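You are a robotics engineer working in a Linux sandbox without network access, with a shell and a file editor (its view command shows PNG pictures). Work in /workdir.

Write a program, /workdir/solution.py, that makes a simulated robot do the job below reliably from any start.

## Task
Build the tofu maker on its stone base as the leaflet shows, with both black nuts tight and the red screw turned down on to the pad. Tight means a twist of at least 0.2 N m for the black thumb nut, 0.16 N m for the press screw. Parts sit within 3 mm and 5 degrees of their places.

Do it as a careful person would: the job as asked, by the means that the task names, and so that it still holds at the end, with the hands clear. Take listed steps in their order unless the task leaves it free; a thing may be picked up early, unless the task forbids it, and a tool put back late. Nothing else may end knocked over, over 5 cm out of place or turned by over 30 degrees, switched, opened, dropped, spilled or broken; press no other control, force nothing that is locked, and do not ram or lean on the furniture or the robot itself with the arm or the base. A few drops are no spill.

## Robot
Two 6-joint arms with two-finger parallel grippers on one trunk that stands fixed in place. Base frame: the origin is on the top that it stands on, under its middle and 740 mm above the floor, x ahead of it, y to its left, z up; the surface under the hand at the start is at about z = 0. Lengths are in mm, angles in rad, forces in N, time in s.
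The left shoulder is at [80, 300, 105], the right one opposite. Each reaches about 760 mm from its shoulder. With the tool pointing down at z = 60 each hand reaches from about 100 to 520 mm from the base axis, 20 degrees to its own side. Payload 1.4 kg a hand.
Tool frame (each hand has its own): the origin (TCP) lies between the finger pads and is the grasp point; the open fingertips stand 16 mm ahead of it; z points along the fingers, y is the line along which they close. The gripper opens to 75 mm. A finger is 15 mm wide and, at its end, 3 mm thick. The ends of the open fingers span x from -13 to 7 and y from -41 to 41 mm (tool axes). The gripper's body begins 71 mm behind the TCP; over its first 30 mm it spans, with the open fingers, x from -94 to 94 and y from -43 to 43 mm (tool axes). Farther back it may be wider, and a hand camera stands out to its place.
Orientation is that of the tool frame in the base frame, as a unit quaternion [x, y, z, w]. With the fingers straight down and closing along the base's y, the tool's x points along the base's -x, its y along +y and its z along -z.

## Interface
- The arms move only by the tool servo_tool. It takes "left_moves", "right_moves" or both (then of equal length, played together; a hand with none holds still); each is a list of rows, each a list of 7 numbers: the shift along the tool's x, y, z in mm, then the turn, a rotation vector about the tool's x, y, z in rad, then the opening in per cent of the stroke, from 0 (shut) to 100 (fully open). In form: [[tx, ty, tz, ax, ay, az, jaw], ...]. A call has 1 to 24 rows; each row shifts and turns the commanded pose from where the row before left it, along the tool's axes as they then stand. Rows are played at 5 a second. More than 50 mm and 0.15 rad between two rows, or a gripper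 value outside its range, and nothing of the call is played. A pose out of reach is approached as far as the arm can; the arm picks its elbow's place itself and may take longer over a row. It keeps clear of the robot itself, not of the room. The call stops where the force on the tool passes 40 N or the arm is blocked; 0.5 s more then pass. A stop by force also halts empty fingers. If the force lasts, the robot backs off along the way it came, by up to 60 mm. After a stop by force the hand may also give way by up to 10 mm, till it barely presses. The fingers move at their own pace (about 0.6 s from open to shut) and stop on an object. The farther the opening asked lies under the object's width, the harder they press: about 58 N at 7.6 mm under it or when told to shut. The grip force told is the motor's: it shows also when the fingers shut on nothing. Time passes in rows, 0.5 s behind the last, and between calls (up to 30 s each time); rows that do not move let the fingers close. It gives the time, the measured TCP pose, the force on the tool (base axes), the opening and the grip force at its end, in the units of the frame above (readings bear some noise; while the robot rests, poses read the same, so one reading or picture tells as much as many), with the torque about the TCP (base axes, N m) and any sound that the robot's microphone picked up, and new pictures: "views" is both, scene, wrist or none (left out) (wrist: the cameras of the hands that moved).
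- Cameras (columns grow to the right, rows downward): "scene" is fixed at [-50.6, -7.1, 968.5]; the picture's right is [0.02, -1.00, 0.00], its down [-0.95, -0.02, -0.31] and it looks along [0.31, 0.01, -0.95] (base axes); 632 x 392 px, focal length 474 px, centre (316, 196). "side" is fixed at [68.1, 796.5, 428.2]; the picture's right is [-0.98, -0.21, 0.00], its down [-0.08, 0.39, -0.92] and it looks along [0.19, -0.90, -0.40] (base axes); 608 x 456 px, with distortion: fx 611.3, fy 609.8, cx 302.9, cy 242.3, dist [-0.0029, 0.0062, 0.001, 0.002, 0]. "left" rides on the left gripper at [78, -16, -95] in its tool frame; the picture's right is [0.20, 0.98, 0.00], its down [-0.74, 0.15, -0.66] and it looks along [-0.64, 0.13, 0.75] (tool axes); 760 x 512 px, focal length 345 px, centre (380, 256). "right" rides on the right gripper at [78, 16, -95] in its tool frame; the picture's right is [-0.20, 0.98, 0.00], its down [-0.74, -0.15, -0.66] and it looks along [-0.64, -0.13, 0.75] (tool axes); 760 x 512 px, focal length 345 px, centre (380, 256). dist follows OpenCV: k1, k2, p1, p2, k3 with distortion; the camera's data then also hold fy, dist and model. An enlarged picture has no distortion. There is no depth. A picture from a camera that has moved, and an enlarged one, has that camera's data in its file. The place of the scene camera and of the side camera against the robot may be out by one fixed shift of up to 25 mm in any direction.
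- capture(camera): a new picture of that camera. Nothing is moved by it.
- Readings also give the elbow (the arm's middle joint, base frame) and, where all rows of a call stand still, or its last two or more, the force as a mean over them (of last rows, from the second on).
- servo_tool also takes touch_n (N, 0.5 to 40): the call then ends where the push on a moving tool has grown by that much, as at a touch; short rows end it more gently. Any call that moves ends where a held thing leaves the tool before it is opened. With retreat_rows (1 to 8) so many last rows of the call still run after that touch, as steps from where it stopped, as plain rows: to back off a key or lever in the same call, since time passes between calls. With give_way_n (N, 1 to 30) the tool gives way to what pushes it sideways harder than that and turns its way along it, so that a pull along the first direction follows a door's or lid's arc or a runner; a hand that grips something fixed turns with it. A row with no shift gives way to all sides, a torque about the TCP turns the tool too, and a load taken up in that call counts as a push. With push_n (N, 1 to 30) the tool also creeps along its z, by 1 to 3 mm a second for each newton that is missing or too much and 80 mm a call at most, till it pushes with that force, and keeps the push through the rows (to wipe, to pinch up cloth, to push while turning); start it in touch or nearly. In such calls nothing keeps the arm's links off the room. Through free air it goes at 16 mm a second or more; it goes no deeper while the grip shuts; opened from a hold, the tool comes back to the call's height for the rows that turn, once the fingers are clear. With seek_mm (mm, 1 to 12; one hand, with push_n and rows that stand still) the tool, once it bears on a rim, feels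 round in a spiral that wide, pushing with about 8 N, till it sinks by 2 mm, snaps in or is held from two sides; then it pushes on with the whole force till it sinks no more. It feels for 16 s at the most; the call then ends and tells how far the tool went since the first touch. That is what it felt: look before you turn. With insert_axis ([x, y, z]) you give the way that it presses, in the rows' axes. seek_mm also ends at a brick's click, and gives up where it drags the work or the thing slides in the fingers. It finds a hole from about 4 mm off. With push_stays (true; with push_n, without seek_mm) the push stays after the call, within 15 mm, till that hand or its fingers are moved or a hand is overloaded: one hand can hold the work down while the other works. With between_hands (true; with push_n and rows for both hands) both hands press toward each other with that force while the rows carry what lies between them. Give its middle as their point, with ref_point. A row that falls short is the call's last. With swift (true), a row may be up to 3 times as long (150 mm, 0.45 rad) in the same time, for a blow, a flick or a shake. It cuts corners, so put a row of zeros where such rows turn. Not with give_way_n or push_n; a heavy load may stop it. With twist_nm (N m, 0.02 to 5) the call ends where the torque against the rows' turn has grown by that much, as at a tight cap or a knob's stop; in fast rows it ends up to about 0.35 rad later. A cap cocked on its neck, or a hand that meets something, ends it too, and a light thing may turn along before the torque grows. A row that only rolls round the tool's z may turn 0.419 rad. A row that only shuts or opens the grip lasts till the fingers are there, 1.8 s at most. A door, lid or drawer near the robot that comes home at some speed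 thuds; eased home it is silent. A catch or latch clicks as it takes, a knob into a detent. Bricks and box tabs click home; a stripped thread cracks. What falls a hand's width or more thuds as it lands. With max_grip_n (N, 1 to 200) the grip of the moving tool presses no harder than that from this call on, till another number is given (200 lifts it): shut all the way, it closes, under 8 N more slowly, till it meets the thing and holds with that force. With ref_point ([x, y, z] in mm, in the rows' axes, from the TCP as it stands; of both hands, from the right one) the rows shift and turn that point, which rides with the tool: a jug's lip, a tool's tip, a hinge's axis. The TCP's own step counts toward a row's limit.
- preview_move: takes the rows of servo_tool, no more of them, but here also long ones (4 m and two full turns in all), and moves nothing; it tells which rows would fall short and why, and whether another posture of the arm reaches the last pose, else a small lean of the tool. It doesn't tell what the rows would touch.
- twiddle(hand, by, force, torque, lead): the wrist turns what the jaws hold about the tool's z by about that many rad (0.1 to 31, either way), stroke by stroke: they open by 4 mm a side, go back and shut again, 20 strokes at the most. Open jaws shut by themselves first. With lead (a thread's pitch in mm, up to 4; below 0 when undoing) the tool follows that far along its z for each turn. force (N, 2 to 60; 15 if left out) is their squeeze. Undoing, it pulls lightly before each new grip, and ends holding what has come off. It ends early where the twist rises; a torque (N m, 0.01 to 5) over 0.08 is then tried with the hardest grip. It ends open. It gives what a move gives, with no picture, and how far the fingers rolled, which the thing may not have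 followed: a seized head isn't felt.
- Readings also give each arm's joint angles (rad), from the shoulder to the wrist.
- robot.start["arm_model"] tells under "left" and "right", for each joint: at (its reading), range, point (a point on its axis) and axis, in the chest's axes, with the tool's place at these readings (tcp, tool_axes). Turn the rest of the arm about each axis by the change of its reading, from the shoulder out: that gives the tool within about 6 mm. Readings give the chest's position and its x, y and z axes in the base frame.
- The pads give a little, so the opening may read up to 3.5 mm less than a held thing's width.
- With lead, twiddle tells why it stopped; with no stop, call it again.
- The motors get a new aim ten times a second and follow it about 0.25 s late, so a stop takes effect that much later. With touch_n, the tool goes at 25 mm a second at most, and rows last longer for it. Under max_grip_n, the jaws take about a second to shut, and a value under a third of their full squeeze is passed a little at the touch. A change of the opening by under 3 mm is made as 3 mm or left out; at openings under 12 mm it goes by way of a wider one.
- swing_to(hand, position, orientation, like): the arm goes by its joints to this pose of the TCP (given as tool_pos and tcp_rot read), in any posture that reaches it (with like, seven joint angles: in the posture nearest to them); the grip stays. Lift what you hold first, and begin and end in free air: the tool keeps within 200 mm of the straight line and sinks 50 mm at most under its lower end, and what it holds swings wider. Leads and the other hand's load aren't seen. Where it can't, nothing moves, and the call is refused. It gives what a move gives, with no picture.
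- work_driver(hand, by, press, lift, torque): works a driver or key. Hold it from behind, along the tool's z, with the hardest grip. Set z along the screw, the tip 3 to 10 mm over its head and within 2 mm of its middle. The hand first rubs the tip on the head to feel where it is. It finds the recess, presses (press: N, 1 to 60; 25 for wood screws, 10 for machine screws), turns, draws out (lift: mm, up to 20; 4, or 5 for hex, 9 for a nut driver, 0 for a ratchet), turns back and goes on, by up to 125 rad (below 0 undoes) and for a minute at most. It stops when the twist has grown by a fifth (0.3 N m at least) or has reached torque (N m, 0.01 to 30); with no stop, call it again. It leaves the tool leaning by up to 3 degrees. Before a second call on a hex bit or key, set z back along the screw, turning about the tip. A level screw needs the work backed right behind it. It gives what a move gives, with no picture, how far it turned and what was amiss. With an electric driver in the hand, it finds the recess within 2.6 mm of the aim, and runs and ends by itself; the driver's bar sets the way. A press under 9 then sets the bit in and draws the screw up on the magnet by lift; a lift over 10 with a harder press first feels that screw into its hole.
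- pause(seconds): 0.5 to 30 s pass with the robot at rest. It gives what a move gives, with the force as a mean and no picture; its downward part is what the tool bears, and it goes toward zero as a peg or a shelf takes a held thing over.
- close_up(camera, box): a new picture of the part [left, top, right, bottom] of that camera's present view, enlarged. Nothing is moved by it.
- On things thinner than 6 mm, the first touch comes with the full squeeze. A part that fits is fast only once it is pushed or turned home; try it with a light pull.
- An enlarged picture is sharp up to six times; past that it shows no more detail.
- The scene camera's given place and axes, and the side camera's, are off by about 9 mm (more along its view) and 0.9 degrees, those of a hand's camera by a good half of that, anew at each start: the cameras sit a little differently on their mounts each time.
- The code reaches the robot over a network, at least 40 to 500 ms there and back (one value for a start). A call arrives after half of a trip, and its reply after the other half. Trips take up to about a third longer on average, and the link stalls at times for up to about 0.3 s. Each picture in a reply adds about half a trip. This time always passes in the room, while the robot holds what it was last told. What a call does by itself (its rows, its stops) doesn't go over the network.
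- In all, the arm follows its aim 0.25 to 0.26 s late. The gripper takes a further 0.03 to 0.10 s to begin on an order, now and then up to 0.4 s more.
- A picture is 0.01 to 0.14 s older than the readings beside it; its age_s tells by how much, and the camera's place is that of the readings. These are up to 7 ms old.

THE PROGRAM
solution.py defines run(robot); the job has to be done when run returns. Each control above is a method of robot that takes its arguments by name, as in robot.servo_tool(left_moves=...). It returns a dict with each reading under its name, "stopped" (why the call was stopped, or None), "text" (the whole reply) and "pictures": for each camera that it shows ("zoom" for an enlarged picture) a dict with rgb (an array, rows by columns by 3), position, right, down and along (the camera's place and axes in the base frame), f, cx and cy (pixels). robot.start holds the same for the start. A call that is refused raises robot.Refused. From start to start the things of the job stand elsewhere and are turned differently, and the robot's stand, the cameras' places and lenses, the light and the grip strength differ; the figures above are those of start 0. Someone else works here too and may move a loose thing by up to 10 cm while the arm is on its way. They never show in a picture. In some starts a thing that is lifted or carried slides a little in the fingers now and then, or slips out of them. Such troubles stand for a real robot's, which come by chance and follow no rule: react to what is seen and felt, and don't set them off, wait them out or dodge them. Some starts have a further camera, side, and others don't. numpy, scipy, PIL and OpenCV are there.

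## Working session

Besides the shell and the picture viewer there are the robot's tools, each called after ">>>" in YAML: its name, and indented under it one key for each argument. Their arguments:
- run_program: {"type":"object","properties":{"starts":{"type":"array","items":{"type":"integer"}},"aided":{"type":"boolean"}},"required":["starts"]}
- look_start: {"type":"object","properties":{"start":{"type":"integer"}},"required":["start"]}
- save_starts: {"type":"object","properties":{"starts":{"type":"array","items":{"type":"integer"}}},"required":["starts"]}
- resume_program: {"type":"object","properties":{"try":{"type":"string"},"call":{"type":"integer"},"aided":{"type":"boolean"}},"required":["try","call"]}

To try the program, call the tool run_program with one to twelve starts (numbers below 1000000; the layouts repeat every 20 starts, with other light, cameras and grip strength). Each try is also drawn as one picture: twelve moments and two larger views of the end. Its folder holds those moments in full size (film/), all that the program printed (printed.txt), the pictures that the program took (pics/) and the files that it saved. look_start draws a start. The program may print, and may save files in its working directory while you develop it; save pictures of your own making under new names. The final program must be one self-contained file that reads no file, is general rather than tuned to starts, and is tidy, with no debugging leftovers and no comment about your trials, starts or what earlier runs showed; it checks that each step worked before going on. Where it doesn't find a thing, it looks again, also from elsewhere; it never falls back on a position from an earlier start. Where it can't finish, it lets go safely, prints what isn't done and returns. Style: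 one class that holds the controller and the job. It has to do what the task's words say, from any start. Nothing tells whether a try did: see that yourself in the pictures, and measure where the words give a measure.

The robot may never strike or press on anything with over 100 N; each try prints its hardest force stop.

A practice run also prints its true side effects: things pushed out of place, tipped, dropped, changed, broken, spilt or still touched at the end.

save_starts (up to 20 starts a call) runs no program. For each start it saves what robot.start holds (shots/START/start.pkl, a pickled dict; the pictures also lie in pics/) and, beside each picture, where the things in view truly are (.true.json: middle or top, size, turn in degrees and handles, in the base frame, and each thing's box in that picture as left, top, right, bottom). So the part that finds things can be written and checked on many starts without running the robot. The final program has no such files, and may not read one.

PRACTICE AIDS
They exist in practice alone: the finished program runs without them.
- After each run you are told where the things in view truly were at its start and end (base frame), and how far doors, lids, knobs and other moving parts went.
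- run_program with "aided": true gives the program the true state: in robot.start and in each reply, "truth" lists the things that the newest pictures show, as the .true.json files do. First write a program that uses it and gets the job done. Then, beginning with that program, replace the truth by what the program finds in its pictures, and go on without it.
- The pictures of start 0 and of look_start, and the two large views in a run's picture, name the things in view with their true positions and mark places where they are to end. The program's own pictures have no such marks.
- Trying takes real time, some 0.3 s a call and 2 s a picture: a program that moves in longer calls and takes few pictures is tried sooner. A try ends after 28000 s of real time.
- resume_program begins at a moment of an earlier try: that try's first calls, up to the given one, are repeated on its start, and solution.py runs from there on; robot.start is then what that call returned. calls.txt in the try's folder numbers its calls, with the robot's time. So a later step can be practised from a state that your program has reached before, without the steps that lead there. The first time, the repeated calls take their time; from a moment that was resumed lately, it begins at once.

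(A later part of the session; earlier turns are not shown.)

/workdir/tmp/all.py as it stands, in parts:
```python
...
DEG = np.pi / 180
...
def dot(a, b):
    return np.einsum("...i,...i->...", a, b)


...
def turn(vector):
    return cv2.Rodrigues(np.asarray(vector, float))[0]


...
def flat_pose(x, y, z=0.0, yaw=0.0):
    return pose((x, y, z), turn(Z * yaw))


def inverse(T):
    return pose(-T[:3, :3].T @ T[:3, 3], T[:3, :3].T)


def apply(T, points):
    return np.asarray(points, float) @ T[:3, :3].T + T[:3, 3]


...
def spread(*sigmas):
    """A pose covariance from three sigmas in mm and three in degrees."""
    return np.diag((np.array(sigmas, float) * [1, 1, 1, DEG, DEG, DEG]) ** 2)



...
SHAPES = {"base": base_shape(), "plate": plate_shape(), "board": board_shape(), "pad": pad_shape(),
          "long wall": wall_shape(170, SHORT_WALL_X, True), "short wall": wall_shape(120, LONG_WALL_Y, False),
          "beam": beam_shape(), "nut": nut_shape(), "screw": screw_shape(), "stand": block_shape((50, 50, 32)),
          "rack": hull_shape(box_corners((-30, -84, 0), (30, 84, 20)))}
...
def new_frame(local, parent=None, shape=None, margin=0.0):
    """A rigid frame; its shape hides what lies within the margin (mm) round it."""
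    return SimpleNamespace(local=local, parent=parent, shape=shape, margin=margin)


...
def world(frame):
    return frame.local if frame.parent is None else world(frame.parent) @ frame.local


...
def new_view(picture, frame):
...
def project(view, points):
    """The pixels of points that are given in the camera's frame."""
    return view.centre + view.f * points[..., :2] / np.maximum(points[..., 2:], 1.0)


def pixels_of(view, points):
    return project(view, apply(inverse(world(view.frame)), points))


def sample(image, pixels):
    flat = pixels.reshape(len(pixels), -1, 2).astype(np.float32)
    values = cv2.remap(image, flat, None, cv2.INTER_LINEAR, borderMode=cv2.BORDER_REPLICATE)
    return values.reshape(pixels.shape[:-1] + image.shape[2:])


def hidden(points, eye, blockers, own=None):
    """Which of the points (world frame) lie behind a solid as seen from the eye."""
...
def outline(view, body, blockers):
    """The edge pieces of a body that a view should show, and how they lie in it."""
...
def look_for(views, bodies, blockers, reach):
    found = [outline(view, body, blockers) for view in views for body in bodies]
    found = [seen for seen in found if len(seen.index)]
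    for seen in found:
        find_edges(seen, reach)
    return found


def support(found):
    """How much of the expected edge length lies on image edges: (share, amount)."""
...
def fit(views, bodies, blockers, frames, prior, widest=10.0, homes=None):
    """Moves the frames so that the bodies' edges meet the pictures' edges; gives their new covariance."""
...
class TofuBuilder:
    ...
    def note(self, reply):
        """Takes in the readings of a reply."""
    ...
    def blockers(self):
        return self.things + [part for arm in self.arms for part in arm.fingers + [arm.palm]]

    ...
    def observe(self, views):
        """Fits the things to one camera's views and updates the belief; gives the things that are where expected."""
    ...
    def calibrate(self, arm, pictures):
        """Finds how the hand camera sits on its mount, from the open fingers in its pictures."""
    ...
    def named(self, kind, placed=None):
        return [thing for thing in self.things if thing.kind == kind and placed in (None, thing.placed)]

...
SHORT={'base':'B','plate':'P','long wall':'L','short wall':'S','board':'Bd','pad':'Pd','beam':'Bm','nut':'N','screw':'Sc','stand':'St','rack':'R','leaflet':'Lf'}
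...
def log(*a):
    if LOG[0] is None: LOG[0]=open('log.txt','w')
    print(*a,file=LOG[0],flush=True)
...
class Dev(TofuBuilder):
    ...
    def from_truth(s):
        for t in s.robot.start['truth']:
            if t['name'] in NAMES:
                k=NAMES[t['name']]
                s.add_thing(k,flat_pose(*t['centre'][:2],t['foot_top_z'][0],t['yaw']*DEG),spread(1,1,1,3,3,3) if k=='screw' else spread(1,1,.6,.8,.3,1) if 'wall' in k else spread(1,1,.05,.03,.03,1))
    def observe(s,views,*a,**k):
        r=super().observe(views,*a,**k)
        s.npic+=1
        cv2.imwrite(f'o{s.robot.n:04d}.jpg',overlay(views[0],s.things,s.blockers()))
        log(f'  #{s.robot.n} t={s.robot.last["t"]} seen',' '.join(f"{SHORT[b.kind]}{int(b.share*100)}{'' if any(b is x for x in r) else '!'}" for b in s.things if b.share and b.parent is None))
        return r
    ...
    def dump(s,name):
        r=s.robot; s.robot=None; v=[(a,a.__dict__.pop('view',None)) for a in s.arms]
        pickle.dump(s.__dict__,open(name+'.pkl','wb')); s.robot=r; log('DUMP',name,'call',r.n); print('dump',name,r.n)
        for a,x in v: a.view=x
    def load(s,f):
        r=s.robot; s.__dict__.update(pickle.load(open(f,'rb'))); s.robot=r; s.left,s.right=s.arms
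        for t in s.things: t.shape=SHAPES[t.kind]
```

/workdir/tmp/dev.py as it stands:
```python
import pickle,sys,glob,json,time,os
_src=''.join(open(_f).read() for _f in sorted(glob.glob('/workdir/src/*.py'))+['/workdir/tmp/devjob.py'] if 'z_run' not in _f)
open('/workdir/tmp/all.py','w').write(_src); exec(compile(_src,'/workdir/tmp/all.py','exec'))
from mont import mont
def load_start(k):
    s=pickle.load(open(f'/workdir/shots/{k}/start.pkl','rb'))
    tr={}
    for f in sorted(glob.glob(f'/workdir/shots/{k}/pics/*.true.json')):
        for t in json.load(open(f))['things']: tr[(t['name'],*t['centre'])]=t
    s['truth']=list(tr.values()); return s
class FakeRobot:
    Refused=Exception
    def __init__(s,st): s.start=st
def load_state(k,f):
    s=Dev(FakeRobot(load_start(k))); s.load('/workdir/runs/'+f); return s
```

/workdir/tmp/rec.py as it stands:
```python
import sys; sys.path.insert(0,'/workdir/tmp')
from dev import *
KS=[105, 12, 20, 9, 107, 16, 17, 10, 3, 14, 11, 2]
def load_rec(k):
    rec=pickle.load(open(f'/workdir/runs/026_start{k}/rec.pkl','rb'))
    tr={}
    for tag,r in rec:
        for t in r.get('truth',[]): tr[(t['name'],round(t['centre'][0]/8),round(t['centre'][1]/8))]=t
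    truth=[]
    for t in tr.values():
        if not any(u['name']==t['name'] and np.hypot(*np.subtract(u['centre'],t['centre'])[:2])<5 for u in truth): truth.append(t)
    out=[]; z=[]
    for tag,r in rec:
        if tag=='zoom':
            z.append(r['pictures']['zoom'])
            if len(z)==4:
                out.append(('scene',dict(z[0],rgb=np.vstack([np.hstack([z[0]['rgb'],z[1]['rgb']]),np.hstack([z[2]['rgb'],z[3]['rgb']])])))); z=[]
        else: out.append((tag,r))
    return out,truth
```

View /workdir/tmp/m1.jpg

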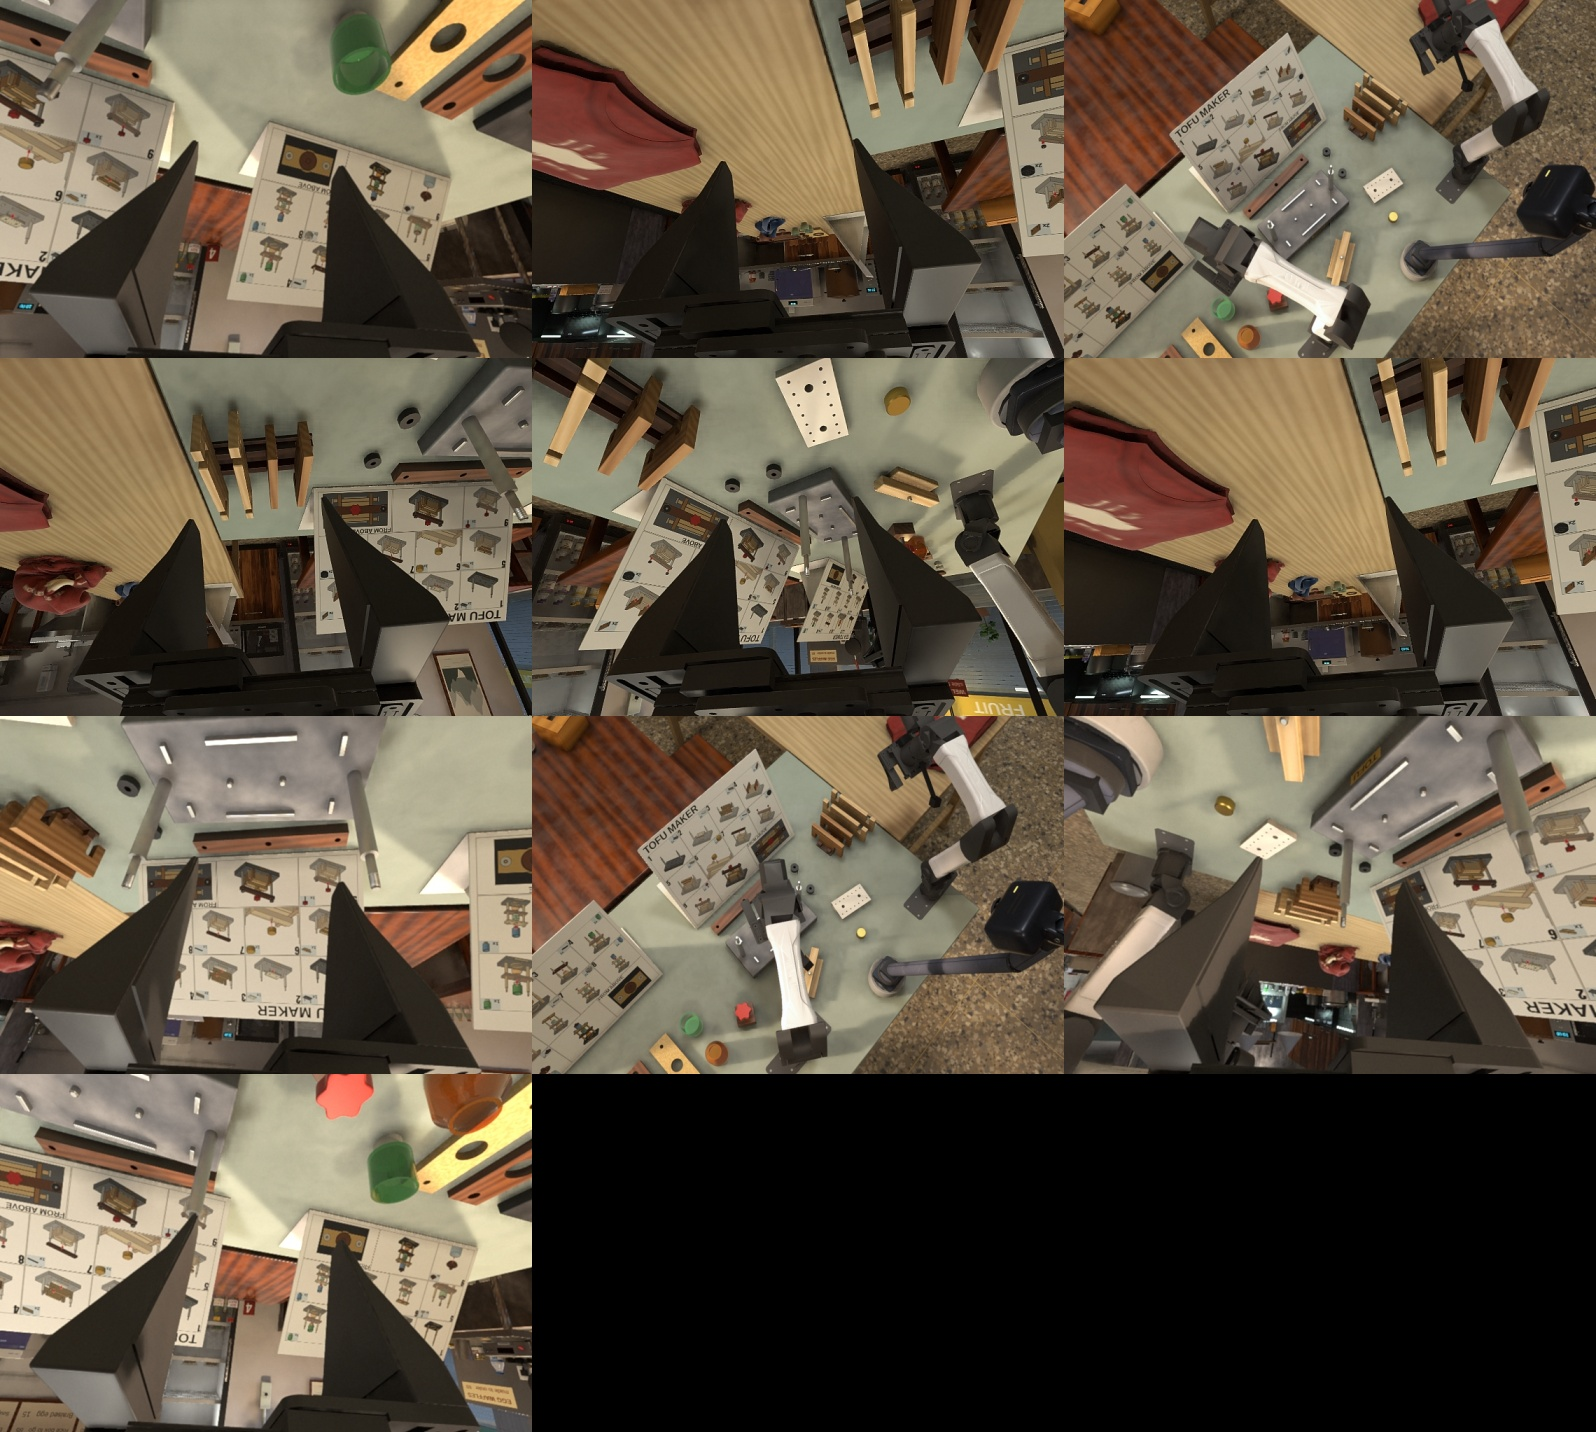

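```bash
cd /workdir && cat > src/f_find.py <<'E'

# ---------------------------------------------------------------- finding things in a picture
# A picture is redrawn from straight above at the height of a part's top, where that top has one known outline.

CELL_MM = 1.5


def rays_to(view, pixels, height):
    """Where the rays through pixels meet a level."""
    camera = world(view.frame)
    rays = np.c_[(pixels - view.centre) / view.f, np.ones(len(pixels))] @ camera[:3, :3].T
    return camera[:3, 3] + rays * ((height - camera[2, 3]) / rays[:, 2:])


def from_above(view, height, low, high):
    """The picture on a grid at one level, rows along x, and the cells that it shows sharply enough."""
    x, y = np.meshgrid(*(np.arange(low[k], high[k], CELL_MM) for k in (0, 1)), indexing="ij")
    camera = world(view.frame)
    points = apply(inverse(camera), np.dstack([x, y, np.full_like(x, height)]))
    pixel = project(view, points)
    grain = points[..., 2] / view.f * np.linalg.norm(points, axis=2) / max(camera[2, 3] - height, 1)
    shown = (points[..., 2] > 30) & (pixel > 1).all(2) & (pixel < view.size - 2).all(2) & (grain < 4)
    image = sample(view.smooth, pixel)
    fine = np.clip(2 * (1 - grain / CELL_MM) - 0.6, 0, 1)[..., None]
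    if fine[shown].any():
        image += fine * (sample(cv2.GaussianBlur(view.smooth, (0, 0), 1.2), pixel) - image)
    return image.astype(np.float32), shown


def tints(image):
    """Colours as logarithms: red against green, blue against green, and green."""
    red, green, blue = np.moveaxis(np.log(image + 8.0), -1, 0)
    return np.stack([red - green, blue - green, green], -1)


def table_tint(view):
    """The commonest colour among the plain spots of the table's level."""
    image, shown = from_above(view, 0, (40, -340), (480, 440))
    tint = tints(image)
    plain = tint[shown & (np.abs(tint - cv2.blur(tint, (15, 15))).max(2) < 0.04) & (tint[..., 2] > 4)][::7]
    if len(plain) < 100:
        return None
    guesses = plain[::len(plain) // 50]
    near = np.abs(plain[None, :, :2] - guesses[:, None, :2]).max(2) < 0.04
    return np.median(plain[near[near.sum(1).argmax()]], axis=0)
E
cat > tmp/col.py <<'E'
from rec import *
TOP={'base':(32,[(x,y) for x in(-60,-10,10,60) for y in(-25,20,58,-58)]),'plate':(12,[(x,y) for x in(-45,-15,0,15,45) for y in(-9,9,25,-25)]),'board':(32,[(x,y) for x in(-60,-40,-20,20,40,60) for y in(-5,5)]),
'pad':(16,[(x,y) for x in(-6,0,6) for y in(-6,0,6)]),'nut':(16,[(8*np.cos(a),8*np.sin(a)) for a in range(6)]),'beam':(20,[(x,y) for x in(-90,-60,-30,30,60,90) for y in(-7,7)]),
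'long wall':(60,[(x,0) for x in range(-45,46,10)]),'short wall':(60,[(x,0) for x in range(-45,46,10)]),'screw':(70,[(x,y) for x in(-8,0,8) for y in(-8,0,8)])}
D={}
for k in KS:
    out,truth=load_rec(k); st=dict(out[0][1],truth=truth); s=Dev(FakeRobot(st)); s.from_truth()
    for a in s.arms: s.calibrate(a,[st['pictures'][a.hand]])
    for a in s.arms: s.observe([new_view(st['pictures'][a.hand],a.camera)])
    for tag,r in out[1:]:
        if tag!='scene': s.note(r)
        if tag=='move': continue
        v=new_view(r,s.scene) if tag=='scene' else new_view(r['pictures'][tag],getattr(s,tag).camera)
        seen=s.observe([v]); tt=table_tint(v)
        print(k,tag,None if tt is None else tt.round(2).tolist(),' '.join(f'{SHORT[b.kind]}{int(100*b.share)}' for b in s.things if b.share))
        for b in seen:
            if b.kind in TOP and tt is not None:
                h,p=TOP[b.kind]; P=apply(b.local,np.c_[p,np.full(len(p),h)]); px=pixels_of(v,P)
                ok=(px>2).all(1)&(px<v.size-2).all(1)&~hidden(P+Z,world(v.frame)[:3,3],s.blockers())
                if ok.mean()>.7: D.setdefault((b.kind,tag=='scene'),[]).append(np.median(tints(sample(v.smooth,px[ok][:,None])[:,0]),0)-tt)
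pickle.dump(D,open('tmp/col.pkl','wb'))
for k in sorted(D):
    a=np.array(D[k]); print(k,len(a),*[np.percentile(a[:,i],[0,10,50,90,100]).round(2).tolist() for i in range(3)])
E
cd tmp && time python3 col.py > col.txt; head -22 col.txt; tail -18 col.txt
```

```text
105 left [0.019999999552965164, -0.1599999964237213, 5.119999885559082] B74 Bm82
105 right [0.0, -0.1599999964237213, 5.010000228881836] L84 S83 L87 S88
105 scene [0.0, -0.14000000059604645, 4.980000019073486] B64 P74 L80 S82 L73 S81 Bd75 Pd70 Bm85 N88 N89 Sc43 St52
105 right [0.009999999776482582, -0.17000000178813934, 4.940000057220459] B72 L73 S78 L78 S83 Bm91 N92 N93
105 right [0.009999999776482582, -0.18000000715255737, 5.010000228881836] B67 P87 L85 S85 S83 Bd86 Pd84 Bm90 N90 N92 St85
105 right [0.0, -0.1599999964237213, 5.03000020980835] L83 S83 L87 S88
105 left [0.009999999776482582, -0.15000000596046448, 5.210000038146973] B72 P87 L78 S81 L78 S83 Bm83 N85 N86
105 scene [0.0, -0.14000000059604645, 4.989999771118164] B52 P72 L80 S83 L73 S81 Bd56 Pd70 Bm59 N88 N88 Sc73 St67
105 left [0.009999999776482582, -0.15000000596046448, 5.139999866485596] B69 P74 L63 S68 L67 S70 Bd67 Pd80 Bm81 N75 N70
105 left [0.019999999552965164, -0.1599999964237213, 5.28000020980835] B67 Bm87 Sc81
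12 left [-0.0, -0.17000000178813934, 5.119999885559082] B68 Bm77
12 right [0.019999999552965164, -0.17000000178813934, 5.170000076293945] L82 L68
12 scene [-0.05999999865889549, -0.12999999523162842, 5.190000057220459] B64 P96 L78 S82 L81 S80 Bd67 Pd67 Bm86 N78 N80 Sc60 St78
12 right [0.029999999329447746, -0.17000000178813934, 5.179999828338623] B77 P87 L72 S78 L81 S77 Bm81 N70 N65
12 right [0.029999999329447746, -0.18000000715255737, 5.099999904632568] B59 P70 L73 S76 L68 S83 Bd71 Pd68 Bm79 N71 N76 Sc63 St77
12 right [0.019999999552965164, -0.17000000178813934, 5.170000076293945] L85 L70
12 left [-0.0, -0.1599999964237213, 5.139999866485596] B66 P86 L89 S78 S76 Bm76 N78 N70
12 scene [-0.05999999865889549, -0.12999999523162842, 5.199999809265137] B59 P96 L79 S83 L81 S81 Bd69 Pd63 Bm85 N77 N81 Sc11 St15
12 left [-0.009999999776482582, -0.17000000178813934, 5.139999866485596] B64 P72 L57 S75 L48 S71 Bd72 Pd70 Bm81 N72 N58
12 left [-0.0, -0.17000000178813934, 5.119999885559082] B68 Bm81
20 left [-0.019999999552965164, -0.1599999964237213, 5.039999961853027] B72 Bm91 Sc85
20 right [0.009999999776482582, -0.20000000298023224, 4.960000038146973] L88 S84 L86 S90
11 scene [0.009999999776482582, -0.14000000059604645, 5.099999904632568] B73 P82 L82 S89 L80 S86 Bd64 Pd65 Bm91 N93 N93 Sc78 St84
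11 right [0.019999999552965164, -0.17000000178813934, 5.400000095367432] B76 P82 L84 S82 L83 S85 Bm88 N86 N84
11 right [0.019999999552965164, -0.18000000715255737, 5.309999942779541] B70 P83 L68 S83 L84 S88 Bd75 Pd80 Bm82 N88 N90
11 right [0.009999999776482582, -0.17000000178813934, 5.400000095367432] L80 L78
11 left [0.009999999776482582, -0.1599999964237213, 5.130000114440918] B76 P79 L75 S88 L75 S87 Bm88 N70 N89
11 scene [0.009999999776482582, -0.14000000059604645, 5.090000152587891] B64 P81 L82 S89 L80 S86 Bd65 Pd65 Bm91 N93 N93 Sc76 St84
11 left [0.009999999776482582, -0.1599999964237213, 5.110000133514404] B75 P75 L80 S79 L61 S83 Bd78 Pd84 Bm87 N86 N74
11 left [0.019999999552965164, -0.1599999964237213, 5.170000076293945] B74 Bm86 N81 Sc76 St83
2 left [0.019999999552965164, -0.17000000178813934, 5.409999847412109] B68 Bm87 Sc72 St90
2 right [-0.009999999776482582, -0.12999999523162842, 5.28000020980835] L88 L78
2 scene [-0.019999999552965164, -0.12999999523162842, 5.150000095367432] B67 P81 L86 S86 L85 S85 Bd71 Pd58 Bm91 N88 N84 Sc71 St83
2 right [-0.009999999776482582, -0.12999999523162842, 5.349999904632568] B73 P88 L75 S81 L77 S84 Bm82 N76 N72
2 right [-0.0, -0.14000000059604645, 5.269999980926514] B62 P72 L82 S82 S86 Bd73 Pd73 Bm84 N61 N69 Sc58 St67
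2 right [-0.009999999776482582, -0.12999999523162842, 5.289999961853027] L88 L78 N42
2 left [0.019999999552965164, -0.18000000715255737, 5.440000057220459] B75 P92 S81 Bm88 N73 N85 Sc73 St72
2 scene [-0.019999999552965164, -0.12999999523162842, 5.170000076293945] B68 P81 L85 S86 L85 S85 Bd75 Pd49 Bm67 N88 N84 Sc11 St17
2 left [0.019999999552965164, -0.18000000715255737, 5.409999847412109] B70 P54 L52 S69 L57 S57 Bd71 Pd80 Bm86 N66 N82
2 left [0.019999999552965164, -0.17000000178813934, 5.380000114440918] B73 Bm86 Sc75 St82Traceback (most recent call last):
  File "/workdir/tmp/col.py", line 21, in <module>
    pickle.dump(D,open('tmp/col.pkl','wb'))
                  ~~~~^^^^^^^^^^^^^^^^^^^^
FileNotFoundError: [Errno 2] No such file or directory: 'tmp/col.pkl'

real	1m39.100s
user	2m33.789s
sys	0m1.419s
```

```bash
cd /workdir/tmp && grep scene col.txt | awk '{printf "%s %.2f %.2f %.2f\n",$1,substr($3,2),$4,$5}' | uniq | paste -sd'|' ; sed -i "s#'tmp/col.pkl'#'col.pkl'#; s/        print(k,tag.*//; s/np.array(D\[k\])/np.array(D[k],float)/" col.py && OMP_NUM_THREADS=1 python3 col.py
```

```text
105 0.00 -0.14 4.98|105 0.00 -0.14 4.99|12 -0.06 -0.13 5.19|12 -0.06 -0.13 5.20|20 -0.02 -0.17 5.12|20 -0.01 -0.17 5.14|9 -0.01 -0.17 5.34|9 -0.01 -0.17 5.35|107 -0.05 -0.14 5.17|16 0.04 -0.17 5.06|17 -0.01 -0.17 5.10|17 -0.01 -0.17 5.13|10 -0.01 -0.13 5.05|10 -0.01 -0.13 5.06|3 -0.01 -0.18 5.04|3 -0.01 -0.18 5.03|14 -0.02 -0.15 4.95|14 -0.02 -0.15 4.96|11 0.01 -0.14 5.10|11 0.01 -0.14 5.09|2 -0.02 -0.13 5.15|2 -0.02 -0.13 5.17
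('base', False) 35 [0.03, 0.04, 0.05, 0.05, 0.06] [0.07, 0.08, 0.09, 0.1, 0.1] [-0.31, -0.29, -0.24, -0.2, -0.19]
('base', True) 16 [0.04, 0.04, 0.05, 0.05, 0.05] [0.08, 0.08, 0.08, 0.09, 0.1] [-0.3, -0.28, -0.22, -0.19, -0.14]
('beam', False) 53 [0.32, 0.33, 0.37, 0.4, 0.4] [-0.21, -0.17, -0.15, -0.13, -0.11] [-0.69, -0.66, -0.6, -0.48, -0.39]
('beam', True) 20 [0.27, 0.28, 0.28, 0.32, 0.34] [-0.12, -0.09, -0.07, -0.04, -0.02] [-0.52, -0.51, -0.43, -0.37, -0.32]
('board', False) 7 [0.11, 0.15, 0.18, 0.2, 0.2] [-0.21, -0.2, -0.19, -0.18, -0.18] [0.09, 0.09, 0.14, 0.2, 0.25]
('board', True) 23 [0.03, 0.17, 0.19, 0.21, 0.23] [-0.26, -0.23, -0.19, -0.16, -0.09] [-0.19, -0.12, 0.1, 0.21, 0.25]
('long wall', False) 45 [0.01, 0.08, 0.17, 0.19, 0.21] [-0.24, -0.21, -0.18, -0.15, -0.12] [-0.22, 0.12, 0.18, 0.3, 0.37]
('long wall', True) 46 [0.07, 0.13, 0.18, 0.19, 0.21] [-0.24, -0.21, -0.18, -0.16, -0.12] [0.04, 0.11, 0.2, 0.25, 0.34]
('nut', False) 86 [0.03, 0.05, 0.07, 0.09, 0.14] [-0.01, 0.03, 0.06, 0.08, 0.1] [-1.03, -0.93, -0.75, -0.51, -0.4]
('nut', True) 48 [0.01, 0.02, 0.05, 0.07, 0.07] [0.06, 0.07, 0.08, 0.09, 0.1] [-0.74, -0.66, -0.52, -0.32, -0.26]
('pad', False) 23 [0.22, 0.24, 0.26, 0.29, 0.3] [-0.65, -0.63, -0.58, -0.52, -0.49] [-0.63, -0.56, -0.26, -0.09, 0.07]
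('pad', True) 24 [-0.03, -0.02, 0.01, 0.07, 0.09] [-0.4, -0.37, 0.09, 0.17, 0.17] [0.22, 0.37, 0.44, 0.5, 0.53]
('plate', False) 34 [-0.03, -0.01, 0.05, 0.07, 0.07] [0.02, 0.02, 0.04, 0.17, 0.18] [0.16, 0.23, 0.35, 0.4, 0.41]
('plate', True) 24 [0.01, 0.01, 0.05, 0.06, 0.07] [0.02, 0.03, 0.04, 0.08, 0.17] [0.22, 0.35, 0.39, 0.41, 0.43]
('screw', False) 21 [0.48, 0.61, 0.87, 0.95, 0.98] [-0.09, -0.05, -0.02, 0.01, 0.07] [-0.87, -0.8, -0.67, -0.38, -0.17]
('screw', True) 17 [0.63, 0.85, 0.93, 1.01, 1.08] [-0.07, -0.06, -0.03, 0.01, 0.03] [-1.1, -0.94, -0.71, -0.45, -0.38]
('short wall', False) 64 [0.26, 0.27, 0.29, 0.3, 0.32] [-0.31, -0.28, -0.25, -0.21, -0.2] [-0.33, -0.22, -0.12, 0.02, 0.08]
('short wall', True) 47 [0.26, 0.27, 0.28, 0.29, 0.29] [-0.27, -0.26, -0.24, -0.23, -0.22] [-0.16, -0.12, -0.08, -0.05, 0.06]
```

```bash
cd /workdir && cat >> src/f_find.py <<'E'


def looks(level, length, width, period, *colours):
    """A part's top: its height and size, the turn that it looks the same after, and its colours. Each colour is a
    range of tints, as they differ from the table's."""
    return SimpleNamespace(level=level, size=np.array([length, width]), period=period * DEG, colours=np.array(colours))


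LIGHT_WOOD = ((0.08, 0.24), (-0.27, -0.10), (-0.3, 0.4))
GLARE = ((-0.05, 0.10), (-0.45, 0.20), (0.2, 0.7))
BARE = looks(0, 0, 0, 0, ((-0.03, 0.03), (-0.03, 0.03), (-0.7, 0.3)))
TOPS = {"base": looks(32, 250, 130, 180, ((0.02, 0.08), (0.06, 0.12), (-0.5, 0.0))),
        "beam": looks(20, 246, 30, 180, ((0.24, 0.44), (-0.22, -0.02), (-0.9, -0.2))),
        "board": looks(32, 148, 22, 180, LIGHT_WOOD),
        "plate": looks(12, 108, 60, 180, ((-0.04, 0.09), (0.01, 0.2), (0.1, 0.7))),
        "long wall": looks(60, 170, 12, 180, LIGHT_WOOD),
        "short wall": looks(60, 120, 12, 180, ((0.24, 0.34), (-0.33, -0.18), (-0.5, 0.2))),
        "screw": looks(70, 36, 36, 60, ((0.45, 1.3), (-0.15, 0.12), (-1.3, 0.1))),
        "pad": looks(16, 22, 22, 0, ((0.1, 0.34), (-0.7, -0.4), (-0.8, 0.4)), GLARE),
        "nut": looks(16, 22, 22, 0, ((0.0, 0.12), (0.0, 0.12), (-1.3, -0.25)))}


def likeness(tint, top):
    """How much each tint is like a top's colours, from 0 to 1."""
    low, high = top.colours[..., 0], top.colours[..., 1]
    excess = np.maximum(np.maximum(low - tint[..., None, :], tint[..., None, :] - high), 0) / (0.035, 0.035, 0.1)
    return np.exp(-0.5 * dot(excess, excess)).max(-1)


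def edge_layers(image):
    """For each of eight directions, how clear an edge with that normal lies near each cell."""
    gx, gy = (cv2.Scharr(image, cv2.CV_32F, *way, scale=1 / 32) for way in ((0, 1), (1, 0)))
    channel = np.argmax(gx ** 2 + gy ** 2, axis=2)[..., None]
    gx, gy = (np.take_along_axis(slope, channel, 2)[..., 0] / (image.mean(2) + 40) for slope in (gx, gy))
    strength, angle = 1 - 1 / (1 + (gx ** 2 + gy ** 2) / 0.04 ** 2), np.arctan2(gy, gx)
    layers = [strength * np.maximum(np.cos(2 * angle - k * np.pi / 4), 0) ** 4 for k in range(8)]
    layers = [cv2.blur(cv2.dilate(layer.astype(np.float32), np.ones((3, 3))), (2, 2)) for layer in layers]
    return np.array([layer - 0.6 * cv2.blur(layer, (21, 21)) for layer in layers])


def top_marks(kind):
    """Points on a top's outline with their normals' angles and weights, points inside it, and points round it."""
    shape, top = SHAPES[kind], TOPS[kind]
    on_top = (np.abs(shape.point[:, 2] - top.level) < 0.1) & (np.abs(shape.tangent[:, 2]) < 0.1) & (shape.length > 2)
    points, angles = shape.point[on_top, :2], np.arctan2(shape.tangent[on_top, 0], -shape.tangent[on_top, 1])
    bins = np.round(angles / (np.pi / 4)).astype(int) % 4
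    weights = np.bincount(bins)[bins] ** -0.7
    chosen = np.searchsorted(np.cumsum(weights), (np.arange(48) + 0.5) / 48 * weights.sum())
    inside = np.array([(x, y) for x in np.linspace(-0.42, 0.42, 8) for y in (-0.2, 0.2)]) * top.size
    ring = np.c_[np.cos(np.arange(16) * np.pi / 8), np.sin(np.arange(16) * np.pi / 8)]
    return points[chosen], angles[chosen], inside, ring / np.abs(ring).max(1, keepdims=True) * (top.size / 2 + 12)


def top_guesses(view, table, kind, foot, low, high, count=6):
    """The places within a region where a picture looks most like a part that stands at the height foot."""
    top = TOPS[kind]
    rim = int(np.hypot(*(top.size / 2 + 14)) / CELL_MM) + 2
    origin = np.asarray(low) - rim * CELL_MM
    image, shown = from_above(view, foot + top.level, origin, np.asarray(high) + rim * CELL_MM)
    tint = tints(image) - table
    alike, bare = (likeness(tint, look).astype(np.float32) * shown for look in (top, BARE))
    window = int(max(top.size[1], 24) * 0.8 / CELL_MM)
    fill = cv2.blur(alike, (window, window))[rim:-rim:2, rim:-rim:2]
    cells = np.argwhere(fill > 0.2)
    cells = cells[np.argsort(-fill[fill > 0.2])[:6000]] * 2 + rim
    if not len(cells):
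        return []
    stride = np.array([shown.shape[1], 1])
    layers, flat = edge_layers(image) * shown, (cells @ stride)[:, None]
    points, angles, inside, around = top_marks(kind)
    yaws = np.arange(0, top.period + 1e-6, 7 / top.size[0] + 0.03 * (top.size[0] < 50))
    scores = []
    for yaw in yaws:
        at_edge, at_inside, at_around = (np.round(marks @ turn(Z * yaw)[:2, :2].T / CELL_MM).astype(int) @ stride
                                         for marks in (points, inside, around))
        at_edge += np.round((angles + yaw) / (np.pi / 8)).astype(int) % 8 * shown.size
        scores.append(layers.take(flat + at_edge).mean(1) + 0.5 * alike.take(flat + at_inside).mean(1)
                      + 0.3 * (bare - 0.5 * alike).take(flat + at_around).mean(1))
    best, score = yaws[np.argmax(scores, axis=0)], np.max(scores, axis=0)
    guesses = []
    while len(guesses) < count and score.max() > 0.5:
        k = score.argmax()
        guesses.append((score[k], flat_pose(*(origin + cells[k] * CELL_MM), foot, best[k])))
        score[np.abs(cells - cells[k]).max(1) * CELL_MM < 8] = 0
    return guesses


def top_colour(view, table, body, kind, blockers):
    """How much a body's top has its own colour in a picture, and how much of what lies round it is bare table."""
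    shares = []
    for marks, look in zip(top_marks(kind)[2:], (TOPS[kind], BARE)):
        points = apply(body.local, np.c_[marks, np.full(len(marks), TOPS[kind].level + 1)])
        pixels = pixels_of(view, points)
        shown = (pixels > 0).all(1) & (pixels < view.size - 1).all(1) & ~hidden(points, world(view.frame)[:3, 3], blockers)
        alike = likeness(tints(sample(view.smooth, pixels[:, None])[:, 0]) - table, look)
        shares.append(alike @ shown / max(shown.sum(), len(marks) / 2))
    return shares
E
cat > tmp/det.py <<'E'
from rec import *
FOOT={'long wall':10,'short wall':10,'screw':6}
rows=[]
for k in map(int,sys.argv[1:]):
    out,truth=load_rec(k); st=dict(out[0][1],truth=truth); s=Dev(FakeRobot(st)); s.from_truth()
    for a in s.arms: s.calibrate(a,[st['pictures'][a.hand]])
    for a in s.arms: s.observe([new_view(st['pictures'][a.hand],a.camera)])
    for i,(tag,r) in enumerate(out):
        if i==0: continue
        if tag!='scene': s.note(r)
        if tag=='move': continue
        v=new_view(r,s.scene) if tag=='scene' else new_view(r['pictures'][tag],getattr(s,tag).camera)
        seen=s.observe([v]); tt=table_tint(v)
        if i in (2,4,8) or tt is None: continue
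        hands=[p for a in s.arms for p in a.fingers+[a.palm]]
        for kind in TOPS:
            t0=time.time()
            gs=top_guesses(v,tt,kind,FOOT.get(kind,0),(60,-400),(820,600)); t1=time.time()-t0
            res=[]
            for sc,g in gs:
                b=new_frame(g,None,SHAPES[kind]); bl=hands+[b]
                fit([v],[b],bl,[b],spread(3,3,2,.5,.5,3),6)
                sh,am=support(look_for([v],[b],bl,3)); col,bare=top_colour(v,tt,b,kind,hands)
                err=min(np.linalg.norm(t.local[:2,3]-b.local[:2,3]) for t in s.named(kind))
                res.append((sc,sh,am,col,bare,err,*b.local[:2,3]))
            rows.append((k,i,tag,kind,[t.share for t in s.named(kind)],res,t1))
pickle.dump(rows,open(f'det{sys.argv[1]}.pkl','wb'))
E
cd tmp; export OMP_NUM_THREADS=1; time (python3 det.py 105 12 20 9 107 16 & python3 det.py 17 10 3 14 11 2; wait)
cat > det2.py <<'E'
import pickle,numpy as np
np.set_printoptions(precision=2,suppress=True,linewidth=200)
rows=pickle.load(open('det105.pkl','rb'))+pickle.load(open('det17.pkl','rb'))
for kind in dict.fromkeys(r[3] for r in rows):
  for scene in (True,False):
    R=[r for r in rows if r[3]==kind and (r[2]=='scene')==scene]
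    T=[];F=[];vis=0
    for r in R:
        vis+=sum(x>0.6 for x in r[4]); got=[]
        for j,c in enumerate(r[5]):
            if c[5]<4:
                if not any(np.hypot(c[6]-g[6],c[7]-g[7])<10 for g in got): got.append(c); T.append((*c,j))
            elif c[5]>8: F.append((*c,r[0],r[1]))
    T=np.array(T);F=np.array(F)
    print(kind,'scene' if scene else 'hand','visible',vis,'found',len(T),'time %.2f'%np.mean([r[6] for r in R]))
    if len(T): print('   true p0/10/50: score',*[np.percentile(T[:,i],[0,10,50]) for i in range(5)],'rank',T[:,-1].max())
    if len(F):
        o=np.argsort(-(F[:,1]+.3*F[:,3]+.2*F[:,4]))[:3]
        for f in F[o]: print('   false',f)
E
python3 det2.py
```

```text
base scene visible 21 found 22 time 0.87
   true p0/10/50: score [0.63 0.75 1.19] [0.53 0.63 0.69] [ 78.19  84.5  162.27] [0.5  0.68 0.96] [0.49 0.6  0.81] rank 2.0
   false [  0.75   0.36  59.61   0.97   0.77  12.17 337.83 117.26  17.    10.  ]
   false [  0.81   0.34  69.71   0.92   0.81  37.62 328.48  93.8    3.    10.  ]
   false [  0.71   0.32  44.37   0.79   0.87  37.07 334.56 113.38  12.    10.  ]
base hand visible 59 found 48 time 0.86
   true p0/10/50: score [0.58 0.7  0.91] [0.59 0.64 0.72] [106.66 129.95 222.08] [0.91 0.93 0.95] [0.25 0.37 0.54] rank 5.0
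   false [  0.69   0.59 123.84   0.96   0.62  16.25 330.64 114.92  17.     7.  ]
   false [  0.71   0.58 122.57   0.96   0.62  17.54 329.96 113.82  17.     7.  ]
   false [  0.68   0.62 129.03   0.93   0.41  17.71 340.67 114.75  10.     7.  ]
beam scene visible 23 found 21 time 0.87
   true p0/10/50: score [0.89 1.03 1.41] [0.59 0.68 0.89] [ 56.52  85.43 120.69] [0.63 0.75 0.96] [0.74 0.8  0.97] rank 1.0
   false [  0.88   0.65  78.58   0.88   0.78  19.4  464.06  35.57  17.    10.  ]
   false [  0.87   0.65  94.23   0.87   0.67  19.46 447.54 173.18  11.     5.  ]
   false [  0.9    0.61  92.41   0.88   0.7   27.78 447.36 102.18  10.    10.  ]
beam hand visible 60 found 51 time 0.53
   true p0/10/50: score [0.57 0.73 1.21] [0.4  0.63 0.74] [ 44.81  59.75 106.29] [0.54 0.84 0.88] [0.37 0.49 0.64] rank 4.0
   false [  0.87   0.82 121.66   0.93   0.65  22.22 456.6   89.87   3.    12.  ]
   false [  0.9    0.75  95.81   0.88   0.59  19.62 459.59 131.41   3.     9.  ]
   false [  1.02   0.7  109.27   0.98   0.65   8.25 455.64 105.67   9.    11.  ]
board scene visible 23 found 24 time 0.56
   true p0/10/50: score [0.84 1.06 1.25] [0.58 0.65 0.73] [ 44.78  81.09 103.62] [0.5  0.57 1.  ] [0.34 0.4  0.6 ] rank 4.0
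   false [  0.89   0.56  73.39   0.88   0.54  20.99 186.35 182.    17.     5.  ]
   false [  0.82   0.53  79.51   0.81   0.56  27.38 210.74 126.69  14.     5.  ]
   false [   0.87    0.51   73.77    0.77    0.47  426.52  261.79 -284.09    9.      5.  ]
board hand visible 23 found 18 time 0.36
   true p0/10/50: score [0.72 0.78 0.93] [0.66 0.72 0.77] [21.19 31.44 56.21] [0.12 0.45 0.92] [0.   0.12 0.48] rank 0.0
   false [  0.76   0.78  30.67   0.75   0.    13.87 173.26 145.32  16.     7.  ]
   false [  0.8    0.56  94.62   1.     0.68  11.8  179.19  98.19   3.    11.  ]
   false [  0.75   0.54  52.93   0.81   0.9   15.42 161.38 122.34  11.    11.  ]
plate scene visible 24 found 24 time 0.48
   true p0/10/50: score [1.39 1.44 1.49] [0.74 0.76 0.81] [64.63 69.47 83.43] [1. 1. 1.] [1. 1. 1.] rank 0.0
   false [  0.88   0.48  52.65   0.91   0.9   15.22 224.74  -2.17  10.    10.  ]
   false [  0.87   0.43  47.22   0.9    0.86  15.07 211.01 -20.61 107.     5.  ]
   false [  0.87   0.36  33.76   0.98   0.48 302.   552.77 -38.79  16.     5.  ]
plate hand visible 44 found 38 time 0.44
   true p0/10/50: score [0.71 1.2  1.4 ] [0.59 0.7  0.8 ] [43.34 49.31 75.36] [1. 1. 1.] [0.58 0.73 0.95] rank 0.0
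   false [   0.87    0.34   18.41    0.87    0.87   58.74  275.98 -172.3    20.     11.  ]
   false [   0.7     0.4    17.54    0.98    0.35  370.74  566.15 -145.34  107.      6.  ]
   false [   0.71    0.38   17.08    0.98    0.35  363.64  558.22 -146.88  107.      6.  ]
long wall scene visible 46 found 48 time 0.55
   true p0/10/50: score [0.91 1.19 1.29] [0.7  0.76 0.8 ] [62.56 69.26 84.87] [0.86 1.   1.  ] [0.3  0.44 0.62] rank 1.0
   false [   1.05    0.59   61.79    0.81    0.75   16.98  237.36 -263.5     3.      5.  ]
   false [   1.05    0.59   61.4     0.81    0.76   16.95  237.45 -263.6     3.     10.  ]
   false [   1.04    0.55   61.57    0.91    0.77   17.31  298.27 -271.2    10.     10.  ]
long wall hand visible 65 found 27 time 0.42
   true p0/10/50: score [0.86 0.89 1.04] [0.75 0.77 0.82] [49.22 62.02 75.76] [0.58 0.93 1.  ] [0.24 0.49 0.75] rank 1.0
   false [   0.83    0.78   50.59    0.81    1.     13.95  241.09 -272.67   14.      6.  ]
   false [   0.87    0.76   69.46    0.83    0.82   14.35  251.72 -267.99    2.      6.  ]
   false [   0.9     0.75   68.94    0.86    0.78   13.66  289.36 -263.49   12.      6.  ]
short wall scene visible 47 found 48 time 0.45
   true p0/10/50: score [1.17 1.22 1.3 ] [0.75 0.76 0.82] [40.97 50.31 60.09] [0.98 1.   1.  ] [0.44 0.48 0.64] rank 1.0
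   false [   1.05    0.69   47.96    0.88    0.8    19.86  257.78 -177.73    3.      5.  ]
   false [   1.07    0.68   47.83    0.88    0.71   23.22  254.45 -176.95    3.     10.  ]
   false [   1.1     0.63   52.48    0.88    0.69   16.01  243.07 -179.48   16.     10.  ]
short wall hand visible 85 found 52 time 0.33
   true p0/10/50: score [0.67 0.87 1.14] [0.44 0.74 0.8 ] [41.27 49.62 71.37] [0.89 0.96 1.  ] [0.1  0.29 0.68] rank 4.0
   false [   0.88    0.88   51.86    0.41    0.96   52.43  253.87 -272.46   14.      6.  ]
   false [   0.78    0.89   44.66    0.45    0.8    45.65  234.71 -272.76   14.      6.  ]
   false [   0.95    0.85   71.88    0.43    0.99   49.54  277.   -269.28   16.      6.  ]
screw scene visible 14 found 18 time 0.23
   true p0/10/50: score [0.83 1.04 1.4 ] [0.43 0.49 0.69] [14.48 17.87 28.07] [0.63 0.86 0.9 ] [0.29 0.34 0.67] rank 1.0
   false [  0.9    0.24   8.09   0.84   0.63  11.67 211.63 341.15 105.    10.  ]
   false [  1.     0.25   9.9    0.94   0.32   9.79 287.4  344.92   3.    10.  ]
   false [  0.78   0.21   6.24   0.88   0.61  13.36 175.62 291.62  12.     5.  ]
screw hand visible 18 found 15 time 0.27
   true p0/10/50: score [0.82 1.3  1.41] [0.64 0.67 0.72] [25.61 33.06 46.33] [0.88 0.88 0.88] [0.67 0.74 0.81] rank 0.0
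   false [  0.68   0.3    8.55   0.81   0.88  10.83 285.71 339.47   9.     9.  ]
   false [  0.88   0.22  13.05   0.87   1.     9.06 236.09 320.29  11.    12.  ]
   false [  0.76   0.21  11.69   0.88   0.81   8.43 337.64 346.08  10.    12.  ]
pad scene visible 20 found 24 time 0.29
   true p0/10/50: score [1.58 1.59 1.61] [0.57 0.59 0.65] [14.72 15.34 17.85] [1. 1. 1.] [1. 1. 1.] rank 0.0
   false [  1.12   0.39   9.45   0.86   0.46 547.27 700.51 -65.41  11.     5.  ]
   false [  1.27   0.36   9.41   0.68   0.83 467.13 680.48 -55.28   9.    10.  ]
   false [  1.27   0.35   9.23   0.68   0.85 467.36 680.45 -55.42   9.     5.  ]
pad hand visible 24 found 24 time 0.27
   true p0/10/50: score [0.93 1.35 1.46] [0.7  0.74 0.82] [ 7.54 17.68 24.18] [0.   0.88 1.  ] [0.75 0.8  0.81] rank 2.0
   false [  1.19   0.79  17.97   0.9    0.8    9.82 171.59 -77.13  14.    11.  ]
   false [  1.24   0.74  15.92   0.88   0.75   9.17 208.37 -60.37   3.    11.  ]
   false [   0.94    0.89    7.7     0.      0.91    8.05  186.16 -111.7    20.     11.  ]
nut scene visible 48 found 34 time 0.24
   true p0/10/50: score [0.95 1.1  1.47] [0.79 0.82 0.89] [13.6  15.29 18.78] [1. 1. 1.] [0.94 1.   1.  ] rank 1.0
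   false [  0.91   0.66   3.32   0.38   0.63 342.14 368.3  285.32  12.    10.  ]
   false [  1.     0.4    7.36   0.84   0.93   9.64 407.94 -49.73 105.    10.  ]
   false [  1.01   0.39   7.18   1.     0.61 368.58 736.61 120.8   17.     5.  ]
nut hand visible 99 found 95 time 0.22
   true p0/10/50: score [0.8  1.15 1.41] [0.3  0.62 0.83] [ 4.63 10.89 17.53] [0.69 0.92 1.  ] [0.59 0.76 0.93] rank 5.0
   false [  0.82   0.77  18.54   1.     0.94   8.75 396.24 -95.76  11.     6.  ]
   false [  0.81   0.79  17.51   1.     0.81  14.54 437.05 -27.6   11.     6.  ]
   false [  0.85   0.73  16.2    1.     0.94  12.85 425.65 -73.17   3.     6.  ]
real	5m11.750s
user	9m0.099s
sys	0m11.457s
```

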